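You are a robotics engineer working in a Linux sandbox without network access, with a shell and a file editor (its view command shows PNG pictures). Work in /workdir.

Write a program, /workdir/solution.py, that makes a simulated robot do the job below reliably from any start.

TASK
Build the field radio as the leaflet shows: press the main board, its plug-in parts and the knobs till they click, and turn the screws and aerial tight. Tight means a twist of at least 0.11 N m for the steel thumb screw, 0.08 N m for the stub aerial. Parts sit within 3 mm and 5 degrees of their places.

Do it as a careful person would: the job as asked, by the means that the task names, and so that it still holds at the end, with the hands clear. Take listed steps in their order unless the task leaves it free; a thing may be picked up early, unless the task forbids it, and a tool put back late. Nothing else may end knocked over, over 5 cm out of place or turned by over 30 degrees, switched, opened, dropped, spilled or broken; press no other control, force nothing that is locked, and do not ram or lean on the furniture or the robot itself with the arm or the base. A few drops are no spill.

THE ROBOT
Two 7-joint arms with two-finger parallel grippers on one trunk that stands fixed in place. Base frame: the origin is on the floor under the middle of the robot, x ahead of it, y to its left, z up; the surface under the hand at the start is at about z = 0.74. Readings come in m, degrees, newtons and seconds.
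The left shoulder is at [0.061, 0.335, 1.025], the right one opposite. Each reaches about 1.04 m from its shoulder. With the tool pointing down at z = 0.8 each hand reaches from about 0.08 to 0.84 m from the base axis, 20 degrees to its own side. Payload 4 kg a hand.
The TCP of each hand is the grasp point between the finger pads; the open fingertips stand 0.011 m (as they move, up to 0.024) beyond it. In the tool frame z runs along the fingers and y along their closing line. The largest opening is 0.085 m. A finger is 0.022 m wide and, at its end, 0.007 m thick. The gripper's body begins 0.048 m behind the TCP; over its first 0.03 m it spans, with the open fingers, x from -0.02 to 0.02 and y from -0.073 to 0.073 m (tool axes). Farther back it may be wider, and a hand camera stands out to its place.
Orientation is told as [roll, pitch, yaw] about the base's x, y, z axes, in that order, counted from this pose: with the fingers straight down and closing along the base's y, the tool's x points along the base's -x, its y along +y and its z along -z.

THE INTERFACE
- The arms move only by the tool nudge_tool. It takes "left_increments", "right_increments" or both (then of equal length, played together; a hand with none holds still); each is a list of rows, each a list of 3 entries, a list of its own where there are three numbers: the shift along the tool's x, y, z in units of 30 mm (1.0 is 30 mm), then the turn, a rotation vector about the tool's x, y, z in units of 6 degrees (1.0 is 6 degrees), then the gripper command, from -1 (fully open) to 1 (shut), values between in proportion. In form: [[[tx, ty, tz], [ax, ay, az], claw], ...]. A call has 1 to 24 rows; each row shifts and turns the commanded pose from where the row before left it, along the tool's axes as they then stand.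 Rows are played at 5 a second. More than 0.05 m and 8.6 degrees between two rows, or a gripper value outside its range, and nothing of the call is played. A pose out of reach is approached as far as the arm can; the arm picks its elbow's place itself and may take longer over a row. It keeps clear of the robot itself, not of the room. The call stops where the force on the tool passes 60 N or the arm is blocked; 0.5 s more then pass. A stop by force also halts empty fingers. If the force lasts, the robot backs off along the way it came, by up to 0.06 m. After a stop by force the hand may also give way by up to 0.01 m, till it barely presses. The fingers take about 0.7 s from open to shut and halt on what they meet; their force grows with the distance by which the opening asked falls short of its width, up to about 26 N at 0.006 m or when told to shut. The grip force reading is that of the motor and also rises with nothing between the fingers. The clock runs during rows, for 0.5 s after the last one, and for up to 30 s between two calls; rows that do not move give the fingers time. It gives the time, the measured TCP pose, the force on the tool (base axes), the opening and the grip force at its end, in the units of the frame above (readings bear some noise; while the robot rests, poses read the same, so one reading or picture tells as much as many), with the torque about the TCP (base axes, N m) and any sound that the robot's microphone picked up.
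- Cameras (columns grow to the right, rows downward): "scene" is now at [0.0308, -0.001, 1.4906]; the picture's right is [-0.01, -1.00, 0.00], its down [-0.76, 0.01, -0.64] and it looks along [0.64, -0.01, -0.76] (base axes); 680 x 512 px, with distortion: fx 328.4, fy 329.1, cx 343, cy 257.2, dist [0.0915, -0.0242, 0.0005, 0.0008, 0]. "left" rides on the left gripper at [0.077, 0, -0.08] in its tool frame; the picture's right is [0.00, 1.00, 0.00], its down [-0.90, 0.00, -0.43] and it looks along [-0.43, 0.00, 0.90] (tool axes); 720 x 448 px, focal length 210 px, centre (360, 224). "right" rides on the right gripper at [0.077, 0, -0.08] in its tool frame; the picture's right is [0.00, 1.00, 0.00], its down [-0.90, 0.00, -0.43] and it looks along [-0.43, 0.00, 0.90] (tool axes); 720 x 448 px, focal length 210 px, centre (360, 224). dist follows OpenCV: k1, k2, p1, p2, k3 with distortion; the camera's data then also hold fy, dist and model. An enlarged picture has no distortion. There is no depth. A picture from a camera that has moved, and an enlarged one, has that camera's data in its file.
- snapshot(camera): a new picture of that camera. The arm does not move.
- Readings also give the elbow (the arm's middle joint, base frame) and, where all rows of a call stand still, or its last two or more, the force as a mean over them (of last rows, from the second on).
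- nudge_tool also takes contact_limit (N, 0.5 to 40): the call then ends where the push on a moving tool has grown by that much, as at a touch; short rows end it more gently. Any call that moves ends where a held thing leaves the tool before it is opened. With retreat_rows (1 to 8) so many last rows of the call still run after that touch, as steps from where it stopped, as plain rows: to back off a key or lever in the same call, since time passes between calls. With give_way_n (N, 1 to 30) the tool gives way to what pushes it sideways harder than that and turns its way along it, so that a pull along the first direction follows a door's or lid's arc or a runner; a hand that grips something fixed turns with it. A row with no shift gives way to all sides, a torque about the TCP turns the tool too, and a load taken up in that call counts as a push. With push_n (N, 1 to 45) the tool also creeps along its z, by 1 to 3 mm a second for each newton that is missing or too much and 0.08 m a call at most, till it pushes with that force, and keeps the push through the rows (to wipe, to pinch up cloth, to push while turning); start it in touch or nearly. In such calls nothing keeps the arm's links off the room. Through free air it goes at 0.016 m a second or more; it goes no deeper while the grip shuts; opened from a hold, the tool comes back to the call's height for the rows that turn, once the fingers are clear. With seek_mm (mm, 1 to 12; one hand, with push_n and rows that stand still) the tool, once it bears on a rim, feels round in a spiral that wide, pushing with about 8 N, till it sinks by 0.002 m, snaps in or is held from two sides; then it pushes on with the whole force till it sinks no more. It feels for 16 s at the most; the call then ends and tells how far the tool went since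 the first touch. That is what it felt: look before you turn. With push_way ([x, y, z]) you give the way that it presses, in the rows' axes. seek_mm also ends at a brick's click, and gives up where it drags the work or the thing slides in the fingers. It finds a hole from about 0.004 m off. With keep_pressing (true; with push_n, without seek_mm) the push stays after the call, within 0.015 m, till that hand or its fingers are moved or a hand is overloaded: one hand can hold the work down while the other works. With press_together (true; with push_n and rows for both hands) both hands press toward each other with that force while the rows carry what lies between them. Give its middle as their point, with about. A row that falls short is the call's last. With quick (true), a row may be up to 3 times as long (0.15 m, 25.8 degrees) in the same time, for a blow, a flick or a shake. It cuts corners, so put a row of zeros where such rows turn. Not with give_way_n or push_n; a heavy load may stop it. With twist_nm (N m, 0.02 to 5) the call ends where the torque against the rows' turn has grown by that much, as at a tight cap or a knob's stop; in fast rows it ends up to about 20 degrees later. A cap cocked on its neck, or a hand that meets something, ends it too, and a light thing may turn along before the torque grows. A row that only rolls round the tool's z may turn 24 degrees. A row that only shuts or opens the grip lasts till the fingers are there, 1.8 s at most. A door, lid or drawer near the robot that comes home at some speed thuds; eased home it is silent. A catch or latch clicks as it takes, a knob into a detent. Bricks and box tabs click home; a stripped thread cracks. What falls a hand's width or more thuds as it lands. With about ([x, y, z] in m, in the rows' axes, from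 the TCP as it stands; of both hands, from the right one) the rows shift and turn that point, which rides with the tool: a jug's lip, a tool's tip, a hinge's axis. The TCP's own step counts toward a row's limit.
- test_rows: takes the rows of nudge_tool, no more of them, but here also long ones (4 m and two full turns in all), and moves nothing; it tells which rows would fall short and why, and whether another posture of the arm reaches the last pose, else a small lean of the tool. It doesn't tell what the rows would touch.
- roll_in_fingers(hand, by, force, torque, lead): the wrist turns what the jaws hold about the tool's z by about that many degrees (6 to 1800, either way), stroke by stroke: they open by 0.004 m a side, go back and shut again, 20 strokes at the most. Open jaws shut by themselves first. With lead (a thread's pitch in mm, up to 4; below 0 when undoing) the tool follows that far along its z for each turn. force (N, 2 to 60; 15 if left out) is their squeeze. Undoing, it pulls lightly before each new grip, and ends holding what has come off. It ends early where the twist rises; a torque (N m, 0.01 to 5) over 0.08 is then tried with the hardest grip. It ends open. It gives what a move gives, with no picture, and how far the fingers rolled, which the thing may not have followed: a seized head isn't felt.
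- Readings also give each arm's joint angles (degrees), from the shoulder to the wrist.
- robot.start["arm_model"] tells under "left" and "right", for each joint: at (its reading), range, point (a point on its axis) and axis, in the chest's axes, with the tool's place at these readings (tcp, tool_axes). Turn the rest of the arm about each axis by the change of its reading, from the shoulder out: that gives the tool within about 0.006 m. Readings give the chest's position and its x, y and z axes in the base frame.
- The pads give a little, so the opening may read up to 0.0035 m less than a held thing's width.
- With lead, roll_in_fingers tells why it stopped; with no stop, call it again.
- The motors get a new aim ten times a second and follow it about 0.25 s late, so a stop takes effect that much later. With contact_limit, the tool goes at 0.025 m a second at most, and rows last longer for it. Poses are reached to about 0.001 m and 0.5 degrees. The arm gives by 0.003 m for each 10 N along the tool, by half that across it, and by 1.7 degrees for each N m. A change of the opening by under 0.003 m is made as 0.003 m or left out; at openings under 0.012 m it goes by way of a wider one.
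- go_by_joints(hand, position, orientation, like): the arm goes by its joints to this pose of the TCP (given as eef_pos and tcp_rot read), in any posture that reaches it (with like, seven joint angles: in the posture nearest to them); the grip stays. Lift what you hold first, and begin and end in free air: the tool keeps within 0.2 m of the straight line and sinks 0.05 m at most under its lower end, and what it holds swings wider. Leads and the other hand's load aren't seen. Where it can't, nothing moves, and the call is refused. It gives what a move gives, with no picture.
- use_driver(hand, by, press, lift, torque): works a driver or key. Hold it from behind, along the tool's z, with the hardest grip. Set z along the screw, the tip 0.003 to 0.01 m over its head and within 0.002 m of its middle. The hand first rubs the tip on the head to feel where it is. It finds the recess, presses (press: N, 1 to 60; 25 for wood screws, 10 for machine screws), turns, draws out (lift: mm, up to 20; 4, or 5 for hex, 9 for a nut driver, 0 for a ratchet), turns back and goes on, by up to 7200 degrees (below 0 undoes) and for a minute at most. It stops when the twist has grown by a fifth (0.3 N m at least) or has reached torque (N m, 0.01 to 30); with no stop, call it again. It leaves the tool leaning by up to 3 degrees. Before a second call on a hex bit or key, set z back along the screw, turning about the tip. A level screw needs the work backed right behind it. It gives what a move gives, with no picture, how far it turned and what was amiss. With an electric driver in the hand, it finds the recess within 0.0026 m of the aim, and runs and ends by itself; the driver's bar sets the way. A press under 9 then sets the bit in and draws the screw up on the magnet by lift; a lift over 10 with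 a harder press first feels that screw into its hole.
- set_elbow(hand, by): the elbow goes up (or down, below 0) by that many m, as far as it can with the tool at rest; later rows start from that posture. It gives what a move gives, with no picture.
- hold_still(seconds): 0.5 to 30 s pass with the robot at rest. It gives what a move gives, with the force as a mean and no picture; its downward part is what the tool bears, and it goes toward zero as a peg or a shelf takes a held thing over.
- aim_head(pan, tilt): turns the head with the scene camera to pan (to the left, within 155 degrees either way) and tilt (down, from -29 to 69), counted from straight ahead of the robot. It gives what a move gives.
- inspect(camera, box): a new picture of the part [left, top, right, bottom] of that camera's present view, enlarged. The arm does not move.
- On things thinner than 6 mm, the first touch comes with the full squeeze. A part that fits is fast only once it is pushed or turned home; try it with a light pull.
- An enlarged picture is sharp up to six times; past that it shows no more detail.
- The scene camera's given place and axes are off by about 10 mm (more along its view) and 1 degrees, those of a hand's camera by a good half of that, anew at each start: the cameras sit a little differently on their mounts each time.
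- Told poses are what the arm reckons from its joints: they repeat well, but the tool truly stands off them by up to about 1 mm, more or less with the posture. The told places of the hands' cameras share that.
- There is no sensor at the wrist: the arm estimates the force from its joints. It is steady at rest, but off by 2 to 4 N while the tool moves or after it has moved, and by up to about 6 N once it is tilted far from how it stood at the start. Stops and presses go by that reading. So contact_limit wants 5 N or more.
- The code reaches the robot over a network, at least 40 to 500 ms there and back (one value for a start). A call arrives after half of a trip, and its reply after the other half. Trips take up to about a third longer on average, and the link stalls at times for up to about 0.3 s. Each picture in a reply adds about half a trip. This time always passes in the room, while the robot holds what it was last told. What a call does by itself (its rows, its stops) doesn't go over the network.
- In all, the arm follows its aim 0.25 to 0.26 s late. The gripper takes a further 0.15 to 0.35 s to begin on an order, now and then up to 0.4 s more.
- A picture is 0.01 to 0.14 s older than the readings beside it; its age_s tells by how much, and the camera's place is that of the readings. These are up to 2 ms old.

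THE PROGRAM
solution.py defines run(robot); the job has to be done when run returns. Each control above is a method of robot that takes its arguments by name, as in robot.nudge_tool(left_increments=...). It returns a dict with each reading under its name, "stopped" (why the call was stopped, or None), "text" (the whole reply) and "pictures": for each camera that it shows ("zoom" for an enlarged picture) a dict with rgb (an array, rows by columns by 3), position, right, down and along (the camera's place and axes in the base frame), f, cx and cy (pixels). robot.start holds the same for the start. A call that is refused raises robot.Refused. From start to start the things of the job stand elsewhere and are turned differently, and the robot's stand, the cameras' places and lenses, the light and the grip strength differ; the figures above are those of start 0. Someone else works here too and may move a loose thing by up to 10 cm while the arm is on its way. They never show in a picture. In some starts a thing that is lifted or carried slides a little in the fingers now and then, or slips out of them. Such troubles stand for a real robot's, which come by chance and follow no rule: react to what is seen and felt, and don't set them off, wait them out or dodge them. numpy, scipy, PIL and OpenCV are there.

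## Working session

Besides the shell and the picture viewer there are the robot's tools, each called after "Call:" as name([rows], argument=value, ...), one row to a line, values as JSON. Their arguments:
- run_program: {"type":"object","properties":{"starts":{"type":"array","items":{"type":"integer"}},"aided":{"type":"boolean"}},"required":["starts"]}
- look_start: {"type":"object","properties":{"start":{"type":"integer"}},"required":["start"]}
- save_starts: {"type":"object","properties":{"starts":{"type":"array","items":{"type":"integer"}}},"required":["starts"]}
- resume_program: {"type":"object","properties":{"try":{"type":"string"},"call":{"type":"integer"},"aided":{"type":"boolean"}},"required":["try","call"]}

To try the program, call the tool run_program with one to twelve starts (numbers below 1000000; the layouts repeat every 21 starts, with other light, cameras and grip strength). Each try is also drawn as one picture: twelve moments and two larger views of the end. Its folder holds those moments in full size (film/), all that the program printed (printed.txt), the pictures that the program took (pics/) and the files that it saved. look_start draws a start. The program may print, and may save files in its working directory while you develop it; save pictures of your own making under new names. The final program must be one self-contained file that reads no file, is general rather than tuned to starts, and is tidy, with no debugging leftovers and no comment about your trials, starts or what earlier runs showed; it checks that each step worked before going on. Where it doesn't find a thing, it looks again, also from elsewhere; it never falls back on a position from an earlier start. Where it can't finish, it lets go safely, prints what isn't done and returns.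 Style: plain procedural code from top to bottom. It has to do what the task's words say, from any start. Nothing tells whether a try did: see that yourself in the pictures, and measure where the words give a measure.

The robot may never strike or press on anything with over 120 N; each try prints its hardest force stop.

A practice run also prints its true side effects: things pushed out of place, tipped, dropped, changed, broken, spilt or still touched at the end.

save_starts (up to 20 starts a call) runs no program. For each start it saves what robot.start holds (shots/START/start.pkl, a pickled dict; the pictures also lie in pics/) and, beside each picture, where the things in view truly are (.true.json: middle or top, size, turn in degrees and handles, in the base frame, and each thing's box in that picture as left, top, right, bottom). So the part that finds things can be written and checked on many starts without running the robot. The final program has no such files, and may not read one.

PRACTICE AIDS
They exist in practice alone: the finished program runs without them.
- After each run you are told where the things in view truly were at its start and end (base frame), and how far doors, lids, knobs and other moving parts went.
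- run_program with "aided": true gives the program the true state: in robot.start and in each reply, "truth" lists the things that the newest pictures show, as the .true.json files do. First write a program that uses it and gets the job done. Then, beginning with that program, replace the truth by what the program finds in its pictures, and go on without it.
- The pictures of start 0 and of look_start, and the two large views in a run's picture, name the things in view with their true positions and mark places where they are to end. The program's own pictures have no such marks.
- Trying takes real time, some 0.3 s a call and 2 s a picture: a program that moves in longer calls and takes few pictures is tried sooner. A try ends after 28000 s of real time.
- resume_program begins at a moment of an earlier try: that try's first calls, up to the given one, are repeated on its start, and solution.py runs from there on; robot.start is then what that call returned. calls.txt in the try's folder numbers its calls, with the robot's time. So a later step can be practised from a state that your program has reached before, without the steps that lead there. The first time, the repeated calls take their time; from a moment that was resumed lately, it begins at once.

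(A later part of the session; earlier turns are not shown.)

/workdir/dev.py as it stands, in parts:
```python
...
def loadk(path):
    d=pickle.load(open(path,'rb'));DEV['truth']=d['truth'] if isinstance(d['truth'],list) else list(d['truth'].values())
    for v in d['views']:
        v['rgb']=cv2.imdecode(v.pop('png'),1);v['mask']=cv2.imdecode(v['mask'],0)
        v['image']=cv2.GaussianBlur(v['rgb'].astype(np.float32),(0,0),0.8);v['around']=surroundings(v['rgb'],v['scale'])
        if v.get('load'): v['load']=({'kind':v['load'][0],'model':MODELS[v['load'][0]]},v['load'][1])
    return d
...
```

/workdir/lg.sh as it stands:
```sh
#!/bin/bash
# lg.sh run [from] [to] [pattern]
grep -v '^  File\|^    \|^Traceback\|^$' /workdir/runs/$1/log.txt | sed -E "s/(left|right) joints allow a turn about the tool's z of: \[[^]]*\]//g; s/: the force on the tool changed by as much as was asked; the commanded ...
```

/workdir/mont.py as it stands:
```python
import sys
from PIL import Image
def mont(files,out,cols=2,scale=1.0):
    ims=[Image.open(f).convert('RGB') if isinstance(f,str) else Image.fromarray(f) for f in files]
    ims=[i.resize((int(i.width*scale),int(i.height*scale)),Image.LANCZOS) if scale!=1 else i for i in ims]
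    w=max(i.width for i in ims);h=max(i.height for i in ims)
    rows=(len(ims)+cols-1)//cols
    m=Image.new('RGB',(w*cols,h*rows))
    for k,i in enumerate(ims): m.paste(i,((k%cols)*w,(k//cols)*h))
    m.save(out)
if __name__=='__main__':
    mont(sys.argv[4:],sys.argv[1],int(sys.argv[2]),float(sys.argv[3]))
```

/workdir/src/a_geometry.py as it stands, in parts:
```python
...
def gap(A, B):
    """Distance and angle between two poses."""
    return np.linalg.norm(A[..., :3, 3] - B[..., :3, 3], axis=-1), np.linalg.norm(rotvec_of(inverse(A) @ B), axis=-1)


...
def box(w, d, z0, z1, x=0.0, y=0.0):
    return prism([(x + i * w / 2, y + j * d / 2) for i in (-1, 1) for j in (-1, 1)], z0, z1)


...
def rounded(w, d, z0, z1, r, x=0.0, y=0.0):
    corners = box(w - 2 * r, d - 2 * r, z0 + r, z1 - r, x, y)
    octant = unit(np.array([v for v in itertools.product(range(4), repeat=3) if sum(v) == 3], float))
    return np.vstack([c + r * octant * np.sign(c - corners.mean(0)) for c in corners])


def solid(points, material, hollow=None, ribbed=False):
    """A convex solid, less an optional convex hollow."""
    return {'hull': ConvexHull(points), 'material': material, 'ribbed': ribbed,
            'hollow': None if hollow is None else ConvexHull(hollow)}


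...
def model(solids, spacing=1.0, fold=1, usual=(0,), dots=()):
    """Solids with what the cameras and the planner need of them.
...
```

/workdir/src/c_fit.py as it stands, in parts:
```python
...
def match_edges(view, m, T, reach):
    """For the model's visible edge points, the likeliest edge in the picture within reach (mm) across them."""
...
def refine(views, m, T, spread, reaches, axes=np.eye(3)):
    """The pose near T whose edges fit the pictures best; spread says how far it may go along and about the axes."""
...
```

```bash
cd /workdir && W=250 ./lg.sh 019_start31 150 200 | grep -v 'radio 0\|==' | head -40; echo ......; W=250 ./lg.sh 019_start31 247 420 | grep -v 'radio 0\|==' | head -42; grep -h 'pads' runs/01[5-9]_*/log.txt | cut -d']' -f2- | cut -c1-70 | awk '{print $2,$3,$(NF-2)}' | tr '\n' ';'
```

```text
[150 266s w744] FEED tuner short 5.0 rim 7 lean 0.0 off [0.3 0. ]
[151 268s w752] {push_n: 20} left [717.4 283.3 798.9] F [-4.8 0.6 20.6] w 14.8 | heard: snap
[151 268s w752] PRESSED tuner True short -0.3
[158 281s w775] {push_n: 34} left [715.3 283.5 803.9] F [-10.2 0.9 36.3] w 0.0 | 
[158 281s w775] FELT tuner True -0.4 <err [-1.2 -0.9 -0.6] yaw 0 tilt 0/0>
[159 283s w780] route display 1.7 [(left, [785, 50, 754], 31), (left, [715, 175, 765], 0)]
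[164 288s w794] close display 1.42 moved [-0.2 0. -0.9] <err [-0.7 -0.9 -0.2] yaw -180 tilt 34/33>
[164 288s w794] route display 1.9 [(left, [786, 50, 753], 34), (left, [715, 175, 765], 0)]
[168 301s w809] pick display left short -0.0 width 34 34.0 lean 34.0 spare 14 off [ 1. 0. -0.4 0.2 0.1 -0.2]
[170 302s w814] held display [0. 0. 0.] 0.99 0.99 [ 0. 0. 0. 0. -0.2 0.1] <err [-0.8 -0.8 -0.6] yaw -180 tilt 34/33>
[170 302s w814] route display 0.0 [(left, [0, 0, 0], 0), (left, [715, 175, 765], 0)]
[173 306s w822] held display [0. 0. 0.] 0.99 0.99 [-0. -0. -0. 0.1 0.2 -0. ] <err [-0.2 -0.6 -0.5] yaw 180 tilt 0/1>
[176 309s w830] held display [0. 0. 0.] 0.9 0.9 [-0.1 -0. -0. 0.1 0. -0.1] <err [-0.6 -0.8 -0.4] yaw -180 tilt 1/2>
[178 316s w853] FEED display short 7.0 rim 7 lean 1.0 off [ 0.3 -0.4]
[179 324s w880] {push_n: 10, seek_mm: 3} left [714.1 174.6 805. ] F [0.2 0. 1.9] w 34.0 | the left tool went since the first touch: [-0.00, -0.00, 0.00] stopped in row 8 (left hand): it sank and bears again, or is held from two sides; the commanded p
[179 324s w880] SOUGHT short 7.1 off [-2.1 -0.8]
[180 326s w883] route display 0.0 [(left, [0, 0, 0], 0), (left, [715, 175, 765], 1)]
[182 327s w888] held display [0. 0. 0.] 0.98 0.98 [0. 0. 0. 0.1 0.1 0.1] <err [-0.8 -0.9 -0.6] yaw -180 tilt 0/1>
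[185 330s w900] held display [0. 0. 0.] 0.96 0.96 [-0. -0. -0. 0.1 -0.1 -0.1] <err [-0.4 -0.5 -0.8] yaw -179 tilt 0/1>
[187 335s w914] FEED display short 7.1 rim 7 lean 1.0 off [0.1 0.3]
[188 343s w939] {push_n: 10, seek_mm: 3} left [714.6 176.3 805.5] F [-1.3 -0.3 1.4] w 34.0 | the left tool went since the first touch: [-0.00, 0.00, 0.00] stopped in row 8 (left hand): it sank and bears again, or is held from two sides; the commanded
[188 343s w939] SOUGHT short 7.5 off [-0.8 1. ]
[189 345s w949] route display 6.3 [(left, [0, 0, 0], 0), (left, [560, 180, 752], 0), (left, [560, 180, 752], 0), (left, [714, 175, 765], 1)]
[192 353s w964] held display [0. 0. 0.] 0.98 0.98 [ 0.1 -0. 0. -0.2 -0. 0.1] <err [-0.5 -0.3 -0.2] yaw -0 tilt 0/1>
[194 357s w970] set down, short -0.7
[196 360s w974] route display 0.8 [(left, [560, 180, 752], 0), (left, [714, 175, 765], 1)]
......
[253 484s w1251] {push_n: 34} left [720.9 174.7 803.1] F [ 4.7 -1.1 33.3] w 0.0 | 
[254 486s w1257] {push_n: 42} left [720.5 175.3 795.5] F [-1.5 -0.2 3.2] w 0.0 | stops so far: 1, the hardest at 60 N stopped in row 6 (left hand): the force on the tool passed its limit at 60 N (the readings are from after the stop); the commanded p
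[254 486s w1257] FELT display False -10.7 <err [16. -1.2 -3.9] tilt 0/108>
[255 488s w1261] TROUBLE the display is not in its place
[275 504s w1309] TROUBLE the display is not to be seen
[329 564s w1428] TROUBLE the display is not to be seen
[381 638s w1546] located display 153 [686. 179. 774.] 177 True
[381 638s w1563] route display 22.5 [(right, [686, 179, 783], 33), (right, [560, 172, 768], 42), (left, [560, 172, 768], 38), (left, [622, 20, 754], 36), (left, [622, 20, 754], 34), (left, [714, 175, 764], 0)]
[386 672s w1606] close display 1.3 moved [-0.2 0.2 -1.2] <err [-0.3 0.4 0.1] tilt 179/179>
[386 672s w1615] route display 22.3 [(right, [686, 179, 782], 29), (right, [560, 172, 768], 42), (left, [560, 172, 768], 38), (left, [622, 20, 754], 36), (left, [622, 20, 754], 34), (left, [714, 175, 764], 0)]
[390 693s w1637] pick display right short 0.5 width 38 38.0 lean 29.0 spare 14 off [ 0. -0.1 -0.2 -0.2 0.1 0.1]
[392 694s w1642] held display [0. 0. 0.] 0.94 0.94 [-0.3 0.1 -0.2 0. -0.1 -0.3] <err [-0.6 -0.2 -0.3] tilt 179/179>
[392 694s w1650] route display 19.6 [(right, [0, 0, 0], 150), (right, [560, 172, 768], 41), (left, [560, 172, 768], 38), (left, [622, 20, 754], 36), (left, [622, 20, 754], 34), (left, [714, 175, 764], 0)]
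[395 708s w1671] held display [0. 0. 0.] 0.95 0.95 [ 0. -0. 0. -0.1 -0.1 0.2] <err [ 0.1 1.1 -0.2] tilt 109/108>
[397 712s w1677] set down, short -0.3
[399 715s w1689] route display 12.4 [(left, [560, 171, 768], 28), (left, [560, 185, 754], 46), (left, [560, 185, 754], 34), (left, [714, 175, 764], 0)]
[407 736s w1714] close display 1.18 moved [-0.2 -0.4 0.2] <err [-0.4 0.1 0.5] tilt 108/108>
[407 736s w1720] route display 12.4 [(left, [560, 171, 768], 28), (left, [560, 185, 754], 46), (left, [560, 185, 754], 34), (left, [714, 175, 764], 0)]
[411 752s w1734] pick display left short -0.6 width 38 38.0 lean 28.0 spare 14 off [-0.5 -0.3 0. -0.1 0.2 0.1]
[413 753s w1739] held display [5.5 0. 0. ] 0.59 0.62 [-3. -0.1 4.6 -0.1 0.1 0. ] <err [ 0.2 -0.1 -5. ] tilt 108/108>
[413 753s w1743] route display 9.2 [(left, [0, 0, 0], 80), (left, [560, 185, 754], 46), (left, [560, 185, 754], 34), (left, [714, 175, 764], 0)]
[417 765s w1760] held display [0. 0. 0.] 0.72 0.72 [-0. -0. -0. -0. 0. 0.] <err [-0.3 -5.4 -0.3] yaw -1 tilt 34/33>
[419 769s w1764] set down, short -0.8
[9.8, -5.7] 0;[9.0, -6.1] 0;[3.0, -1.5] -0;[10.0, -2.9] 0;[8.0, -4.1] 0;[2.0, -1.8] -0;[1.5, -0.7] 0;[6.0, -3.9] 0;[6.0, -4.0] 0;[9.0, -6.4] -0;[10.0, -3.5] -0;[2.0, -1.0] 0;[3.0, -1.7] 0;[3.0, -1.9] 0;[10.0, -1.4] 0;[10.0, -2.4] 0;[2.0, -1.5] 0;[6.1, -4.0] -0;[2.0, -1.9] -0;[2.0, -2.3] -0;[10.0, -4.7] 0;[1.9, -0.7] 0;[2.0, -1.5] 0;[2.0, -2.7] -0;[3.0, -2.0] 0;[1.3, -6.1] 1;[10.0, -2.8] 0;[-0.9, 3.0] -180;[-1.7, 0.5] -180;[3.0, -4.8] 0;[-0.9, -1.7] 0;[3.0, -1.5] 0;[6.0, -4.0] 0;[5.1, -6.4] 0;[7.1, -6.1] -0;[6.8, -6.0] -0;[7.7, -6.6] -0;[2.5, -1.0] 0;[2.0, -1.6] -0;[2.0, -2.5] -0;[2.0, -2.0] -0;
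```

```bash
cd /workdir && grep -h 'PRESSED' runs/01[4-9]_*/log.txt | grep -v 'screw\|aerial' | awk '{k=$5" "$6; v[k]=v[k]" "$8} END{for(k in v) print k":"v[k]}' | sort; grep -h 'PRESSED screw\|PRESSED aerial' runs/01[4-9]_*/log.txt | awk '{k=$5; v[k]=v[k]" "$7} END{for(k in v) print k":"v[k]}'; grep -h 'FEED' runs/01[4-9]_*/log.txt | awk '{k=$5; v[k]=v[k]" "$7} END{for(k in v) print k":"v[k]}' | sort;  grep -h 'FELT' runs/01[4-9]_*/log.txt | awk '{k=$5" "$6; v[k]=v[k]" "$7} END{for(k in v) print k":"v[k]}' | sort; grep -h SOUGHT runs/01[4-9]_*/log.txt | cut -d']' -f2- | tr '\n' ';'
```

```text
battery 12: short short
battery False: 1.7 1.1 0.3 -0.3 0.3 1.0 1.2 1.1
board 20: short short
board True: -0.5 -0.3 0.6 -0.8 -1.0 -0.2 -0.5 -0.2 -1.3 -0.1
buzzer 20: short short
buzzer False: 2.5
buzzer True: -5.9 -1.3 0.0 -2.5 -0.5 -0.3 0.0
crystal 20: short short
crystal False: -0.8 -1.0 2.9 -0.8
crystal True: -0.3 -1.6 -1.0 -0.3 -1.4
display 20: short short
display 28: short
display False: 5.9
display True: -1.6 -0.3 -0.1 0.5 -0.4 -0.0 0.5 -0.2 -0.1 -0.9
knob 20: short short short short short short
knob False: -0.3
knob True: -3.3 -0.6 -3.3 -1.2 -0.5 -0.2 -0.5 0.1 -1.3 -1.0 -1.1 1.3 -0.0 -1.1 0.3 -0.1 -0.1 -0.5 0.0 -0.2
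lid 12: short short
lid False: 0.0 1.7 -0.0 0.6 1.7 -0.5 -0.0 -1.0
processor 20: short short
processor 28: short
processor False: -1.4
processor True: -2.0 -0.2 -0.9 -0.2 0.1 -0.9 -0.2 -1.3 -0.7
shield 20: short short
shield 28: short short
shield False: -3.0
shield True: -1.3 -0.5 -1.0 -1.7 -2.1 -1.4 -1.2
tuner 20: short
tuner 28: short
tuner False: 0.5
tuner True: -0.4 -0.4 -1.1 -0.4 -1.5 0.6 -0.3 -0.3 -0.7
aerial: 4.3 5.4 2.3 2.8 -1.1 4.4 5.0 -1.0 4.3
screw: 5.9 5.8 6.4 3.4 3.1 5.9 6.6 5.3 6.6 5.6 5.8 6.8 5.7 6.7 6.0 7.5 4.7 6.2 6.4 2.6 7.0 6.3 4.1 -9.7 4.6 6.7 6.2 4.0 5.6 5.7 4.3 7.1
aerial: 4.4 7.9 9.9 5.4 2.4 2.8 -1.0 4.4 5.0 -0.5 4.3
battery: 2.9 2.0 2.1 1.2 0.4 0.2 0.4 1.2 1.6 1.3
board: 1.6 1.1 0.9 1.2 1.8 0.7 0.4 1.5 0.8 0.9 0.6 2.0
buzzer: 1.6 1.7 0.7 1.0 1.0 4.8 0.8 1.1 1.2 4.0
crystal: 19.0 1.6 1.8 6.9 6.6 0.8 1.9 1.1 5.0 4.9 5.5 0.3
display: 5.5 7.8 6.1 5.0 6.9 5.4 6.6 5.3 5.5 6.3 7.0 7.1 8.1 7.3 5.5 6.1 10.3 5.4
knob: 2.0 1.4 0.8 8.5 9.3 7.3 7.5 8.2 8.2 8.5 6.6 8.5 1.3 7.6 1.3 8.1 1.6 8.0 9.7 1.3 7.6 8.2 8.3 11.2 8.2 1.4 1.0
lid: -0.1 0.5 0.0 2.1 -0.0 1.1 2.4 -0.4 0.2 -0.9
processor: 4.9 6.0 6.3 6.5 5.1 6.4 6.0 6.9 5.9 5.9 5.6 4.5
screw: 24.2 13.6 23.7 1.2 6.0 0.8 5.8 8.7 8.9 6.4 0.2 3.4 0.2 6.0 -1.1 5.9 0.9 6.6 1.3 5.3 9.9 7.3 9.1 5.6 -0.3 5.8 0.0 6.8 9.6 5.7 1.5 6.7 -0.2 6.0 0.0 8.7 -0.0 9.1 9.3 6.2 8.3 6.4 -0.2 2.6 0.4 7.0 -0.2 6.3 0.2 4.2 10.0 -1.7 1.2 4.6 -0.3 6.7 0.9 6.2 8.7 4.0 0.5 5.6 0.9 5.7 8.9 4.4 8.5 7.3
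shield: -0.7 2.8 0.5 1.2 0.4 1.7 -0.3 -0.4 0.1 2.4
tuner: 7.4 6.5 6.8 6.6 4.6 5.8 4.8 5.6 5.6 5.0 6.3 6.5 5.2
battery -2.2: <err
battery True: -1.4
buzzer True: -0.4
crystal False: 2.7
crystal True: -1.0 -1.4 -1.5
display -0.8: <err
display False: -10.7
display True: -0.9 -1.0 -1.0 -0.7 -0.8 -1.0 -1.4 -1.2 -1.3 -1.3
knob True: -1.2 -1.6
processor -1.8: <err
processor True: -1.7 -2.0 -2.1 -1.7 -1.8 -1.8 -2.6 -1.8 -2.4 -1.9
shield -0.7: <err
shield -1.1: <err
shield True: -1.2 -0.8 -1.4 -1.0 -0.9 -1.0 -1.1 -1.3
tuner -0.2: <err
tuner True: -1.1 -0.2 -0.9 -0.6 -0.7 -0.2 -0.8 -0.4 -0.5 -0.4
 SOUGHT short -0.2 off [0.2 0.2]; SOUGHT short 7.0 off [-2.5 -0.1]; SOUGHT short 1.0 off [0.1 1.5]; SOUGHT short 7.2 off [-0.7 -7.9]; SOUGHT short 0.7 off [-0.6  0.3]; SOUGHT short 0.6 off [-0.8 -1.6]; SOUGHT short 1.9 off [ 0.1 -0.5]; SOUGHT short 2.1 off [0.2 0.1]; SOUGHT short 7.1 off [-0.8 -1.4]; SOUGHT short 9.5 off [2.  3.3]; SOUGHT short 0.6 off [-1.6  0.9]; SOUGHT short -0.2 off [-0.4  0.8]; SOUGHT short 1.8 off [-1.1  1. ]; SOUGHT short 0.2 off [-8.4 -0.4]; SOUGHT short -0.0 off [-0.9 -0.4]; SOUGHT short 1.4 off [-0.6 -0.6]; SOUGHT short 1.1 off [-0.3 -0.6]; SOUGHT short -1.2 off [-1.   1.1]; SOUGHT short -0.1 off [ 0.7 -0.5]; SOUGHT short 0.2 off [0.1 0.3]; SOUGHT short 1.7 off [0.1 1. ]; SOUGHT short 0.6 off [-2.8 -1.1]; SOUGHT short 6.6 off [-1.  -1.7]; SOUGHT short 1.4 off [-0.4 -0.7]; SOUGHT short 0.8 off [-0.5  0.4]; SOUGHT short 0.3 off [-0.4 -2.8]; SOUGHT short 1.1 off [-2.3  0.4]; SOUGHT short -0.4 off [-0.6  0.6]; SOUGHT short -0.1 off [0.3 0.5]; SOUGHT short 1.0 off [-0.7  1. ]; SOUGHT short 7.6 off [1.  0.6]; SOUGHT short 4.7 off [-2.5  0.5]; SOUGHT short 1.5 off [-1.1 -0.5]; SOUGHT short 0.7 off [0.6 0.7]; SOUGHT short 0.1 off [ 0.4 -0.5]; SOUGHT short 0.6 off [0.4 0.3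]; SOUGHT short 4.8 off [0.7 0.1]; SOUGHT short 0.4 off [1.8 3.1]; SOUGHT short -0.8 off [-1.7  0.2]; SOUGHT short -0.3 off [0.4 0.7]; SOUGHT short -0.0 off [-0.2  0.8]; SOUGHT short 0.8 off [1.4 0.9]; SOUGHT short 0.9 off [ 1.8 -0.6]; SOUGHT short 2.4 off [0.1 0.3]; SOUGHT short 0.1 off [0.  0.6]; SOUGHT short 7.1 off [-2.1 -0.8]; SOUGHT short 7.5 off [-0.8  1. ]; SOUGHT short 7.8 off [-2.5  0.8]; SOUGHT short 6.0 off [-2.2 -0.7]; SOUGHT short 0.2 off [ 0.4 -0.5]; SOUGHT short 0.1 off [0.4 1.6]; SOUGHT short 1.9 off [-1.5  0.3]; SOUGHT short 1.4 off [-0.6 -0.1]; SOUGHT short 1.8 off [-1.6 -0.2]; SOUGHT short -0.9 off [-0.9  0.9]; SOUGHT short 6.9 off [-5.3  2.5]; SOUGHT short 5.9 off [-0.5  1.2]; SOUGHT short 0.3 off [ 0. -0.]; SOUGHT short 3.9 off [-2.8  1.6]; SOUGHT short 0.4 off [-2.3  0.6]; SOUGHT short -0.3 off [-0.4  0.1]; SOUGHT short -0.5 off [-1.1  0.9]; SOUGHT short 7.1 off [-0.2 -0.6]; SOUGHT short -0.1 off [-1.1  0.3];
```

```bash
cd /workdir && grep -h ' held ' runs/01[5-9]_*/log.txt | grep -v '\[0. 0. 0.\]' | cut -d']' -f2- | cut -c1-150 | sort | awk '{print}' | head -70; grep -h ' held ' runs/01[5-9]_*/log.txt | wc -l
```

```text
   nudge_tool {'push_n': 10, 'seek_mm': 3} left [ 544.7 -176.   787.9] F [-3.   0.8  1.3] w 19.5 | the left tool went since the first touch: [-0.008, 
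   nudge_tool {'push_n': 10, 'seek_mm': 3} left [ 551.9 -129.8  789.2] F [-2.  -0.3 -0.3] w 19.9 | the left tool went since the first touch: [-0.0032,
   nudge_tool {'push_n': 10, 'seek_mm': 3} left [ 552.4 -169.4  787.9] F [-3.3  0.4  0.2] w 19.5 | the left tool went since the first touch: [-0.001, 
   nudge_tool {'push_n': 10, 'seek_mm': 3} left [566.9  50.2 787.1] F [-3.2 -2.  -0.1] w 19.6 | the left tool went since the first touch: [-0.0005, 0.
   nudge_tool {'push_n': 10, 'seek_mm': 3} left [657.2 -31.8 817.7] F [-0.7 -0.2 -0.2] w 21.6 | the left tool went since the first touch: [-0.0003, -0
   nudge_tool {'push_n': 10, 'seek_mm': 3} left [659.  129.5 819.2] F [ 2.   2.  -1.7] w 21.8 | the left tool went since the first touch: [-0.0013, 0.
   nudge_tool {'push_n': 10, 'seek_mm': 3} left [662.6 196.7 813.5] F [-0.5  1.3 -0.3] w 22.1 | the left tool went since the first touch: [0.0001, 0.0
   nudge_tool {'push_n': 10, 'seek_mm': 3} left [665.  225.9 820.7] F [-0.1 -0.8  2.7] w 21.6 | the left tool went since the first touch: [-0.0003, -0
   nudge_tool {'push_n': 10, 'seek_mm': 3} left [665.5  77.8 819.4] F [-1.   3.1  0.3] w 22.1 | the left tool went since the first touch: [-0.0011, 0.
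   nudge_tool {'push_n': 10, 'seek_mm': 3} left [665.5 176.2 821.6] F [ 0.6 -1.5  2.3] w 21.6 | the left tool went since the first touch: [-0.0015, 0.
   nudge_tool {'push_n': 10, 'seek_mm': 3} left [701.1 100.2 797.5] F [-1.7 -0.9  1.5] w 17.8 | the left tool went since the first touch: [-0.0005, 0.
   nudge_tool {'push_n': 10, 'seek_mm': 3} left [702.3 100.3 798.9] F [ 1.3 -1.4  3.2] w 18.1 | the left tool went since the first touch: [0.0001, 0.0
   nudge_tool {'push_n': 10, 'seek_mm': 3} left [702.4 250.7 798. ] F [ 0.4 -0.6  2.5] w 18.0 | the left tool went since the first touch: [-0.0007, 0.
   nudge_tool {'push_n': 10, 'seek_mm': 3} left [702.5 101.5 799.6] F [0.4 0.3 1.5] w 18.0 | the left tool went since the first touch: [-0.0004, 0.001
   nudge_tool {'push_n': 10, 'seek_mm': 3} left [704.3 150.1 799.1] F [-0.6  1.   1. ] w 17.9 | the left tool went since the first touch: [-0.0005, 0.
   nudge_tool {'push_n': 10, 'seek_mm': 3} left [711.8 174.2 806.3] F [-1.2 -0.9  1.4] w 22.0 | the left tool went since the first touch: [-0.0027, 0.
   nudge_tool {'push_n': 10, 'seek_mm': 3} left [712.   27.1 797.4] F [-1.6 -0.7  1.4] w 34.0 | the left tool went since the first touch: [0.001, 0.00
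   nudge_tool {'push_n': 10, 'seek_mm': 3} left [713.3 235.8 800.4] F [1.9 0.  2.2] w 20.9 | the left tool went since the first touch: [-0.003, 0.0016
   nudge_tool {'push_n': 10, 'seek_mm': 3} left [713.7  32.  794.2] F [1.3 0.7 1.7] w 20.7 | the left tool went since the first touch: [-0.001, 0.0019
   nudge_tool {'push_n': 10, 'seek_mm': 3} left [714.1 174.6 805. ] F [0.2 0.  1.9] w 34.0 | the left tool went since the first touch: [-0.0026, -0.00
   nudge_tool {'push_n': 10, 'seek_mm': 3} left [714.2 137.1 796.4] F [1.4 1.5 0.4] w 40.0 | the left tool went since the first touch: [-0.0027, 0.000
   nudge_tool {'push_n': 10, 'seek_mm': 3} left [714.4 134.7 798.1] F [ 0.9 -0.7  2.6] w 30.0 | the left tool went since the first touch: [-0.0008, 0.
   nudge_tool {'push_n': 10, 'seek_mm': 3} left [714.4 135.4 792.1] F [-0.9 -0.2  1.8] w 30.0 | the left tool went since the first touch: [-0.0001, 0.
   nudge_tool {'push_n': 10, 'seek_mm': 3} left [714.4 192.5 792.7] F [-0.4  0.  -0.4] w 30.1 | the left tool went since the first touch: [0.0002, 0.0
   nudge_tool {'push_n': 10, 'seek_mm': 3} left [714.4 286.8 799.1] F [ 0.3 -0.9  1.3] w 29.9 | the left tool went since the first touch: [-0.0008, 0.
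   nudge_tool {'push_n': 10, 'seek_mm': 3} left [714.6 174.5 798.2] F [-0.5 -0.8  1.2] w 34.0 | the left tool went since the first touch: [-0.0001, 0.
   nudge_tool {'push_n': 10, 'seek_mm': 3} left [714.6 176.3 805.5] F [-1.3 -0.3  1.4] w 34.0 | the left tool went since the first touch: [-0.0012, 0.
   nudge_tool {'push_n': 10, 'seek_mm': 3} left [714.8  84.6 792.3] F [ 0.5  1.2 -1.1] w 30.0 | the left tool went since the first touch: [-0.0007, 0.
   nudge_tool {'push_n': 10, 'seek_mm': 3} left [715.1 203.2 790.2] F [ 0.9 -0.7  2.8] w 40.0 | the left tool went since the first touch: [0.0002, 0.0
   nudge_tool {'push_n': 10, 'seek_mm': 3} left [715.3 169.6 791.4] F [ 1.6 -0.9  0.5] w 27.9 | the left tool went since the first touch: [-0.0002, 0.
   nudge_tool {'push_n': 10, 'seek_mm': 3} left [715.3 252.8 790.6] F [-1.6 -1.1  1.3] w 40.0 | the left tool went since the first touch: [0.0001, 0.0
   nudge_tool {'push_n': 10, 'seek_mm': 3} left [715.7 132.7 791.9] F [-1.4  0.9  1.2] w 30.1 | the left tool went since the first touch: [0.0005, 0.0
   nudge_tool {'push_n': 10, 'seek_mm': 3} left [715.9  80.2 793.2] F [ 0.1 -0.7  1.5] w 20.6 | the left tool went since the first touch: [-0.0001, 0.
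   nudge_tool {'push_n': 10, 'seek_mm': 3} left [750.3  21.6 825.8] F [-1.4  2.2 -1. ] w 19.5 | the left tool went since the first touch: [-0.0034, 0.
   nudge_tool {'push_n': 10, 'seek_mm': 3} right [ 572.5 -158.6  788.8] F [-1.3 -1.6  3.5] w 19.5 | the right tool went since the first touch: [0.0019
   nudge_tool {'push_n': 10, 'seek_mm': 3} right [ 576.5 -311.6  787.2] F [1.3 0.9 2.1] w 19.6 | the right tool went since the first touch: [0.0022, -
   nudge_tool {'push_n': 10, 'seek_mm': 3} right [553.2  41.8 787. ] F [ 3.1 -1.  -1.5] w 19.8 | the right tool went since the first touch: [-0.0025, 
   nudge_tool {'push_n': 10, 'seek_mm': 3} right [562.3 -99.2 784.2] F [-4.4  1.9 -2.3] w 19.6 | the right tool went since the first touch: [-0.0004, 
   nudge_tool {'push_n': 10, 'seek_mm': 3} right [570.6  17.1 786.9] F [ 1.4 -0.3  1. ] w 19.8 | the right tool went since the first touch: [-0.0002, 
   nudge_tool {'push_n': 10, 'seek_mm': 3} right [660.6 268.4 820.8] F [1.9 0.9 0.5] w 22.0 | the right tool went since the first touch: [-0.0021, -0.
   nudge_tool {'push_n': 10, 'seek_mm': 3} right [663.5  30.5 817.8] F [-1.   0.3 -1.2] w 21.6 | the right tool went since the first touch: [0.0001, 0
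   nudge_tool {'push_n': 10, 'seek_mm': 3} right [665.6  26.6 819.6] F [-1.  -0.7  1.1] w 21.6 | the right tool went since the first touch: [-0.0008, 
   nudge_tool {'push_n': 10, 'seek_mm': 3} right [665.6  76.2 821.1] F [-0.9 -0.5  2.2] w 21.7 | the right tool went since the first touch: [-0.0007, 
   nudge_tool {'push_n': 10, 'seek_mm': 3} right [666.3  26.5 821.8] F [0.1 1.4 2.1] w 22.0 | the right tool went since the first touch: [-0.0005, -0.
   nudge_tool {'push_n': 10, 'seek_mm': 3} right [696.9  50.5 799.9] F [-0.7 -1.9  1.1] w 18.0 | the right tool went since the first touch: [-0.0016, 
   nudge_tool {'push_n': 10, 'seek_mm': 3} right [714.1  26.2 800.7] F [-0.1 -1.  -0.6] w 33.9 | the right tool went since the first touch: [0.0003, -
   nudge_tool {'push_n': 10, 'seek_mm': 3} right [714.7  72.3 791.3] F [-0.5  2.5  3. ] w 28.0 | the right tool went since the first touch: [-0.0002, 
   nudge_tool {'push_n': 10, 'seek_mm': 3} right [750.6 -33.4 827.3] F [ 0.1 -0.4  0.1] w 19.9 | the right tool went since the first touch: [-0.0011, 
   nudge_tool {'push_n': 10, 'seek_mm': 3} right [752.  -33.7 826.9] F [0.5 0.6 1.7] w 20.0 | the right tool went since the first touch: [-0.0009, -0.
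   nudge_tool {} left [630.7  75.4 827.1] F [-1.2 -0.3  0.4] w 0.0 | stopped in row 7 (left hand): the held thing left the tool; the commanded pose is
   nudge_tool {} left [645.1 339.4 828.1] F [-1.6 -0.3 -2.2] w 0.0 | stopped in row 3 (left hand): the held thing left the tool; the commanded pose is
   nudge_tool {} left [646.2 338.9 829.6] F [ 0.   0.9 -1.5] w 0.0 | stopped in row 3 (left hand): the held thing left the tool; the commanded pose is
   nudge_tool {} left [683.5 243.4 843.9] F [0.2 1.3 0.5] w 0.0 | stopped in row 5 (left hand): the held thing left the tool; the commanded pose is no
   nudge_tool {} right [ 648.5 -272.4  835.4] F [-0.5  1.1  1.4] w 0.0 | heard: thud stopped in row 19 (right hand): the held thing left the tool; the
   nudge_tool {} right [ 760.9 -320.2  815.1] F [-0.8 -1.   0.8] w 0.0 | stopped in row 3 (right hand): the held thing left the tool; the commanded po
   nudge_tool {} right [735.3 -31.8 834.1] F [ 0.9  0.2 -0.2] w 0.0 | stopped in row 11 (right hand): the held thing left the tool; the commanded pose
 held aerial [0.  1.2 0. ] 0.43 0.44 [0.6 0.1 0.5 0.1 0.1 0. ] 
 held aerial [2.5 0.  0. ] 0.36 0.49 [-0.6 -0.   2.4 -0.4 -0.  -0.1] 
 held aerial [2.5 0.  0. ] 0.39 0.4 [-0.6  0.   2.4 -0.3 -0.1 -0.1] 
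 held aerial [2.5 0.  0. ] 0.47 0.47 [-0.6  0.1  2.4  0.3 -0.   0.1] 
 held aerial [4. 0. 0.] 0.5 0.51 [-0.9  0.1  3.9  0.  -0.   0. ] 
 held battery [ 0.  0. -6.] 0.74 0.85 [ 0.1 -0.  -0.1  0.1 -6.  -0.2] <err [-0.2 -1.4  0.2] yaw 0 tilt 6/0>
 held battery [ 0.  0. -6.] 0.82 0.84 [ 0.1  0.   0.1 -0.  -6.  -0.1] <err [-0.3  0.   0.6] yaw 0 tilt 6/0>
 held battery [0.  1.2 0. ] 0.67 0.81 [ 0.3  0.   0.2  0.1  0.  -0.1] <err [-0.6 -0.9  0.5] yaw -0 tilt 0/0>
 held battery [0.  1.2 0. ] 0.72 0.81 [ 0.3 -0.   0.2 -0.1 -0.   0.1] <err [0.4 0.3 1.6] yaw -0 tilt 0/0>
 held battery [5.5 0.  0. ] 0.12 0.88 [-0.  -0.1  5.8 -0.3  0.   0.1] <err [-1.8  0.5 -0.6] yaw 0 tilt 0/1>
 held board [ 0.  -1.2  0. ] 0.69 0.7 [-0.6  0.1 -0.5 -0.2  0.1 -0.6] <err [-0.5  0.9 -0.2] yaw 0 tilt 1/0>
 held board [ 0.  -1.2  0. ] 0.73 0.75 [-0.3  0.  -0.3 -0.2 -0.1  0.1] <err [ 0.4  0.2 -0.8] yaw 0 tilt 0/1>
 held board [ 0.  -1.2  0. ] 0.74 0.75 [-0.2 -0.  -0.2 -0.4 -0.2 -0.2] <err [ 0.2 -0.2 -0. ] yaw -0 tilt 1/1>
 held board [0.  1.2 0. ] 0.71 0.75 [ 0.2  0.1  0.2  0.3  0.8 -0.3] <err [-0.6 -0.1  0.2] yaw 0 tilt 1/0>
711
```

```bash
cd /workdir && grep  '\] held ' runs/01[5-9]_*/log.txt | grep -v '\[0. 0. 0.\]' | sed -E 's/runs\/0(..)_start([0-9]+)\/log.txt:\[([0-9]+) [^]]*\] held/\1.\2.\3/; s/  +/ /g; s/\[ /[/g' | awk '{ if ($5!="0.]" && $5!="0.") print }' | cut -c1-130; echo; grep  '\] held ' runs/01[5-9]_*/log.txt | sed -E 's/runs\/0(..)_start([0-9]+)\/log.txt:\[([0-9]+) [^]]*\] held/\1.\2.\3/; s/  +/ /g; s/\[ /[/g' | awk '{ if ($3!="[0." && ($5=="0.]" || $5=="0.")) print }' | grep -v aerial | cut -c1-130
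```

```text
15.21.232 crystal [3. 0. 6.] 0.5 0.7 [-0.7 -0. 2.3 -0.1 6. 0.1] <err [-0.8 1. -2.5] tilt 96/90>
15.21.257 crystal [0. 0. 6.] 0.6 0.85 [0.1 -0. 0.2 0. 6. -0. ] <err [0.2 0.4 -0.1] tilt 96/90>
15.21.278 crystal [0. 0. -6.] 0.57 0.72 [0. 0. -0.3 -0.1 -6.1 0.1] <err [-0.3 -0.1 -0.1] yaw -0 tilt 6/0>
15.21.284 crystal [0. 0. -6.] 0.75 0.91 [0.1 -0. -0.4 -0.1 -6. 0.1] <err [-0.3 0.6 0.3] yaw -0 tilt 6/6>
15.21.403 battery [0. 0. -6.] 0.82 0.84 [0.1 0. 0.1 -0. -6. -0.1] <err [-0.3 0. 0.6] yaw 0 tilt 6/0>
15.25.397 crystal [0. 0. -12.] 0.73 0.82 [0. 0. -0.9 -0.2 -12. 0.3] <err [0.2 0.5 -0.4] yaw -1 tilt 12/2>
15.39.280 crystal [0. 0. 6.] 0.39 0.63 [-0.1 -0. 0.3 -0. 6. 0. ] <err [-0.7 1.1 -0.9] yaw 0 tilt 6/1>
19.23.136 processor [0. 0. 6.] 0.65 0.74 [0.6 0. -1.2 0. 6.1 -0.1] <err [-0.4 -0.4 0.5] yaw 1 tilt 6/4>
19.23.295 crystal [0. 0. 6.] 0.69 0.88 [0.4 -0. 0.3 0.1 6.1 -0.1] <err [0.2 -0.3 -1.3] tilt 96/90>
19.29.216 display [0. 0. 6.] 0.6 0.74 [0.8 -0.1 -0.1 0.2 5.7 -0.3] <err [0.2 0.5 -0.9] yaw -1 tilt 6/4>
19.29.271 crystal [0. 0. -6.] 0.71 0.8 [0.2 0.2 -0.2 0.2 -6. -0.2] <err [-0.7 1.2 -2. ] tilt 96/91>
19.29.345 crystal [0. 0. -6.] 0.69 0.81 [-0.1 -0.1 -0.5 0.2 -6. -0.2] <err [0. 1.5 -1.2] yaw -1 tilt 6/1>
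19.31.483 crystal [0. 0. 6.] 0.73 0.91 [0.1 0.1 0.4 -0. 5.9 0. ] <err [-1. 0.2 -0.8] tilt 84/90>
19.31.525 crystal [0. 0. -6.] 0.66 0.9 [-0.6 0. -0.2 0.1 -6. -0.2] <err [-0.8 0.1 -1.2] yaw -1 tilt 6/2>
19.31.950 knob [0. 0. -6.] 0.69 0.71 [-0.1 0. -0.3 0. -6. 0. ] <err [-0.4 -1.2 1.2] tilt 6/0>
19.32.240 crystal [0. 0. 6.] 0.66 0.85 [-0.2 -0.1 -0. -0. 6. 0.1] <err [0.6 -0.7 -0.6] tilt 84/90>
19.32.285 crystal [0. 0. -12.] 0.76 0.81 [-0.8 0. -0.1 0. -12. -0. ] <err [0.7 1.9 -0.1] yaw 0 tilt 12/1>
19.32.288 crystal [0. 0. -6.] 0.8 0.91 [-0.4 0. -0.1 -0. -6. 0. ] <err [0.9 2.1 -0.4] yaw -0 tilt 6/12>
19.33.272 display [0. 0. 6.] 0.67 0.7 [0.7 -0. 0.1 0.1 5.8 -0.2] <err [-0.2 -0.2 -1. ] yaw 0 tilt 5/2>
19.33.363 crystal [0. 0. 6.] 0.62 0.81 [-0.1 -0. 0.4 0.2 6. -0.2] <err [1.2 -1.4 -1.6] tilt 84/89>
19.33.380 crystal [0. 0. 6.] 0.69 0.83 [0.3 -0.1 0.4 0.1 6. -0.2] <err [-0.1 -0.8 -0.7] tilt 96/90>
19.33.401 crystal [0. 0. 6.] 0.54 0.61 [-0. -0. 0.3 0. 6. -0.1] <err [-0.4 -0.1 -1. ] yaw -1 tilt 6/0>
19.33.475 battery [0. 0. -6.] 0.74 0.85 [0.1 -0. -0.1 0.1 -6. -0.2] <err [-0.2 -1.4 0.2] yaw 0 tilt 6/0>

15.21.203 display [2.5 0. 0. ] 0.48 0.85 [-0.3 -0.1 2.6 0.1 0. -0.1] <err [-0.4 -1.6 -0.3] yaw -0 tilt 0/1>
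19.29.199 display [4. 0. 0.] 0.27 0.78 [-0.6 0.1 4. 0.2 -0.2 0.1] <err [-1.4 -0.2 -1.4] yaw -0 tilt 0/1>
19.29.408 buzzer [5.5 0. 0. ] 0.53 0.64 [-2.9 -0. 4.6 -0. 0. -0. ] <err [-1.4 -0.1 -6.8] tilt 90/90>
19.29.481 battery [5.5 0. 0. ] 0.12 0.88 [-0. -0.1 5.8 -0.3 0. 0.1] <err [-1.8 0.5 -0.6] yaw 0 tilt 0/1>
19.29.542 shield [2.5 0. 0. ] 0.79 0.85 [-1.5 0.1 2. 0.2 -0.3 -0.2] <err [-1.5 0.8 -5.4] yaw 1 tilt 0/0>
19.29.800 screw [5.5 0. 0. ] 0.09 0.87 [-0.6 -0.1 5.7 -0.1 -0.1 -0. ] <err [-1.8 1.2 -1. ] tilt 0/2>
19.31.413 display [5.5 0. 0. ] 0.59 0.62 [-3. -0.1 4.6 -0.1 0.1 0. ] <err [0.2 -0.1 -5. ] tilt 108/108>
```

```bash
cd /workdir && cat t64.py t65.py t56.py; ls runs/01[5-9]_*/k/*close_crystal* | wc -l;  ls runs/01[5-9]_*/k/*held_crystal* | wc -l
```

```text
from dev import *
ims=[]
for run,n in [('019_start32',282),('019_start32',285),('015_start25',394),('015_start25',397),('019_start31',525),('019_start33',401),('019_start29',342),('019_start29',345)]:
    f=glob.glob(f'runs/{run}/k/{n:04d}_held_*')[0];d=loadk(f);v=d['views'][0];m=MODELS[d['kind']]
    ims.append(label(crop(v,m,d['before'],36,300,False),f'{run[4:]}:{n}'))
    ims.append(crop(v,m,d['before'],36,300))
save('a',ims,4)
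from dev import *
ims=[]
fs=[f for f in sorted(glob.glob('runs/019*/k/*_close_crystal*'))]
for f in fs:
    d=loadk(f);m=MODELS['crystal']
    if abs(d['T'][2,2])>0.3 or d['score']<1.25: continue
    for v in d['views'][:1]:
        ims.append(label(crop(v,m,d['T'],32,300,False),f[9:23]))
        ims.append(crop(v,m,d['T'],32,300))
save('a',ims[:12],4)
obs=[]
for f in fs+sorted(glob.glob('runs/015*/k/*_close_crystal*')):
    d=loadk(f)
    if d['score']>1.2: obs+=[(v,d['T']) for v in d['views']]
print(len(obs))
from dev import *
import sys,time
E=[];t0=time.time()
for run in sys.argv[1].split(','):
  last=None
  for f in sorted(glob.glob(f'runs/{run}/k/*_held_{sys.argv[2] if len(sys.argv)>2 else ""}*')):
    n=int(os.path.basename(f)[:4])
    ck=max(c for c in glob.glob(f'runs/{run}/ck/*') if int(os.path.basename(c)[:4])<=n)
    job=restore(ck); d=loadk(f); kind=d['kind']; m=MODELS[kind]; v=d['views'][0]
    v['screens']=[(job['radio'], inverse(v['tool']) @ case_of(job)['pose'])]
    prior=last[1] if last is not None and np.allclose(last[0],d['before']) else d['before']
    T=fit_held(v,m,prior); last=d['T'],T
    out=[]
    if not versus(kind,T): continue
    for P in (d['T'],T):
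        s=versus(kind,v['tool']@P); e=np.array([float(x) for x in re.search(r'\[(.*?)\]',s)[1].split()]); a,b=map(float,re.search(r'tilt (\S+)/(\S+)>',s).groups())
        out.append((e,abs(a-b),s))
    E.append([(np.linalg.norm(o[0][:2]),abs(o[0][2]),o[1]) for o in out])
    if max(np.linalg.norm(o[0]) for o in out)>1.8 or max(o[1] for o in out)>2.5 or np.any(DEV['held'][0]) or len(sys.argv)>3: print(run[4:],n,kind,*DEV['held'],'OLD',out[0][2][5:-1],'NEW',out[1][2][5:-1])
E=np.array(E);print(np.median(E,0),np.percentile(E,85,0),time.time()-t0,len(E))
31
58
```

```bash
cd /workdir && export OMP_NUM_THREADS=1 OPENBLAS_NUM_THREADS=1 && cat > t69.py <<'E'
from dev import *
import time
def plug(w,d,c,h): return np.vstack([box(w-2*c,d-2*c,0,0),box(w,d,h,7)])
def crystal(p):
    return model([solid(plug(p['pw'],p['pd'],p['c'],p['h']),'black'),solid(rounded(p['w'],p['d'],p['z0'],p['z1'],p['r']),'metal')],0.5,fold=2)
obs=[]
for f in sorted(glob.glob('runs/01[5-9]*/k/*_close_crystal*')):
    d=loadk(f)
    if d['score']>1.15: obs.append((d['views'],d['T'],(1,1,1,2,2,2)))
n=len(obs)
for f in sorted(glob.glob('runs/01[5-9]*/k/*_held_crystal*')):
    d=loadk(f)
    if gap(d['T'],d['before'])[1]<2 and abs(abs(d['before'][2,2])-1)<0.3 and len(obs)<n+20: obs.append((d['views'],d['T'],(0.6,0.4,0.6,1,1,1)))
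print(n,len(obs))
def merit(p,update=False):
    m=crystal(p);tot=[]
    for k,(views,T,sp) in enumerate(obs):
        T=refine(views,m,T,sp,(0.6,0.4))
        if update: obs[k]=(views,T,sp)
        ms=[x for v in views if (x:=match_edges(v,m,T,0.5))]
        tot.append(sum((x['weight']*np.exp(-0.5*(x['offset']/0.15)**2)).sum() for x in ms)/sum(x['length'].sum() for x in ms))
    return np.mean(tot[:n]),np.mean(tot[n:])
p=dict(pw=7,pd=13,c=0.01,h=0.8,w=13,d=21,z0=7,z1=16,r=2)
best=merit(p);print(best)
t0=time.time()
for step in (0.4,0.2):
    for k in ['c','r','z0','z1','w','d','pw','pd','h']:
        for s in (step,-step):
            moved=False
            while True:
                q={**p,k:p[k]+s}
                if q['c']<0 or q['h']<0.1: break
                v=merit(q)
                if sum(v)>sum(best): p,best,moved=q,v,True
                else: break
            if moved: break
    best=merit(p,True);print({k:round(v,2) for k,v in p.items()},best,time.time()-t0,flush=True)
E
python t69.py
```

```text
28 48
(np.float64(0.4190520138088897), np.float64(0.5611397575925234))
{'pw': 7, 'pd': 13, 'c': 0.41, 'h': 0.8, 'w': 13, 'd': 21, 'z0': 7, 'z1': 16, 'r': 2} (np.float64(0.42775744755644446), np.float64(0.6147482286493706)) 9.363942623138428
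{'pw': 7.2, 'pd': 13, 'c': 0.61, 'h': 1.0, 'w': 13, 'd': 21, 'z0': 7, 'z1': 16, 'r': 2} (np.float64(0.4358248806616486), np.float64(0.6298589076374272)) 18.59798765182495
```

```bash
cd /workdir && export OMP_NUM_THREADS=1 OPENBLAS_NUM_THREADS=1 && grep '\] radio \|\] bar ' runs/01[5-9]_*/log.txt | sed -E 's/runs\/0(..)_start([0-9]+)\/log.txt:\[([0-9]+) [^]]*\]/\1.\2.\3/; s/  +/ /g; s/\[ /[/g' > /tmp/fol.txt; wc -l /tmp/fol.txt; awk '$3<0.5' /tmp/fol.txt | cut -c1-100 | head -50; cat t59.py | head -30
```

```text
500 /tmp/fol.txt
19.28.445 radio 0.47 [0.4 0.7 0.6 -0.4 -0. 0.2] at [706.5 69.4 754. ]
19.33.771 radio 0.49 [0.2 1.4 -0.3 -0.3 -0. -0.3] at [704.2 70.1 751.3]
from dev import *
import dev
# put_aside offline
for run,n in (('014_start1',215),('014_start9',292),('014_start5',83),('014_start5',157),('014_start9',96)):
    ck=min(c for c in glob.glob(f'runs/{run}/ck/*') if int(os.path.basename(c)[:4])>=n); job=restore(ck)
    hand=[h for h in HANDS if job['held'][h]][0]
    dev.set_down=lambda job,hand,place: print(run,job['held'][hand][0]['kind'],'set down',place[:3,3].round(),angle_between(place[:3,2],Z).round())
    dev.lower=lambda *a: print(run,'back'); dev.let_go=lambda *a:None
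    put_aside(job,hand)
```

```bash
cd /workdir && export OMP_NUM_THREADS=1 OPENBLAS_NUM_THREADS=1 && W=200 ./lg.sh 019_start29 0 99999 | grep -n -B12 -A8 'short -9.7' | cut -d- -f2- ; awk '{print $2, int($3*10)/10}' /tmp/fol.txt | sort | uniq -c | tr '\n' ';'
```

```text
[795 1595s w3438] pick screw right short 0.0 width 20 19.6 lean 10.0 spare 14 off [ 0.2 -0. 0.3 -0.1 -0.3 -0.2]
[797 1597s w3442] held screw [0. 0. 0.] 0.95 0.95 [-0.1 -0. -0. 0. -0.1 0. ] <err [-0.9 0.9 -1.5] tilt 0/0>
[797 1597s w3442] == screw cpu 770
[797 1597s w3442] route screw 2.1 [(right, [0, 0, 0], 10), (right, [756, -30, 781], 10)]
[800 1600s w3449] held screw [5.5 0. 0. ] 0.09 0.87 [-0.6 -0.1 5.7 -0.1 -0.1 -0. ] <err [-1.8 1.2 -1. ] tilt 0/2>
[801 1600s w3454] radio 0.5 [-10.6 -4.4 -28.3 0.3 -1.1 0.7] at [695.1 66.1 721.8]
[803 1606s w3469] {} right [743.2 -34.8 814.9] F [-0.3 0. 0.1] w 19.6 | stops so far: 1, the hardest at 60 N stopped in row 1 (right hand): the force on the tool passed its limit at 60 N (the readings
[804 1606s w3472] held screw [0. 0. 0.] 0.28 0.28 [ 0. -0. 0. -0. -0. -0.] <err [ -1.3 1.7 -21. ] tilt 2/2>
[805 1606s w3483] radio 0.54 [ 6.3 3.7 -0.7 -0.3 0.1 -0.3] at [701.3 69.8 749.4]
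[805 1606s w3483] == lined up screw cpu 779
[806 1613s w3519] FEED screw short -1.7 rim 8.7 lean 10.0 off [ 0.3 -0.1]
[807 1615s w3529] {push_n: 5} right [750. -30.5 814.5] F [-1.5 -0.1 4.4] w 19.6 | stops so far: 1, the hardest at 60 N
9.7
[808 1624s w3590] roll_in_fingers {hand: right, by: 100, torque: 0.16, lead: 1.0} right [748.3 -42.6 814. ] F [-0.5 -1.2 3.6] w 29.2 | stops so far: 1, the hardest at 60 N fingers rolled: 100.0 stroke
[808 1624s w3590] ROLLED screw axis off [ -0.7 -12.2 -4.8] lean 9.6
[811 1627s w3612] radio 0.57 [ 0.3 1. 0.6 -0.1 0. -0.4] at [701.7 70.8 750.7]
[811 1627s w3612] sits screw [ 0.08 0.02 0.01 -0.01] [ 0. 0. 0. -0. -0. 0.] <err [-21.4 83.9 33.4] tilt 0/64>
[811 1627s w3612] == knob cpu 781
[811 1627s w3613] route knob 0.6 [(right, [681, -266, 753], 10), (right, [664, 29, 792], 10)]
[817 1638s w3632] close knob 1.36 moved [ 0.7 0.4 -0.7] <err [-1.2 0.9 -0.6] tilt 0/0>
[817 1638s w3633] route knob 0.6 [(right, [682, -266, 752], 10), (right, [664, 29, 792], 10)]
      1 bar 0.5;      4 bar 0.6;      2 bar 0.7;     11 bar 0.8;     45 bar 0.9;      1 bar 1;      2 radio 0.4;     46 radio 0.5;    114 radio 0.6;    189 radio 0.7;     75 radio 0.8;     10 radio 0.9;
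```

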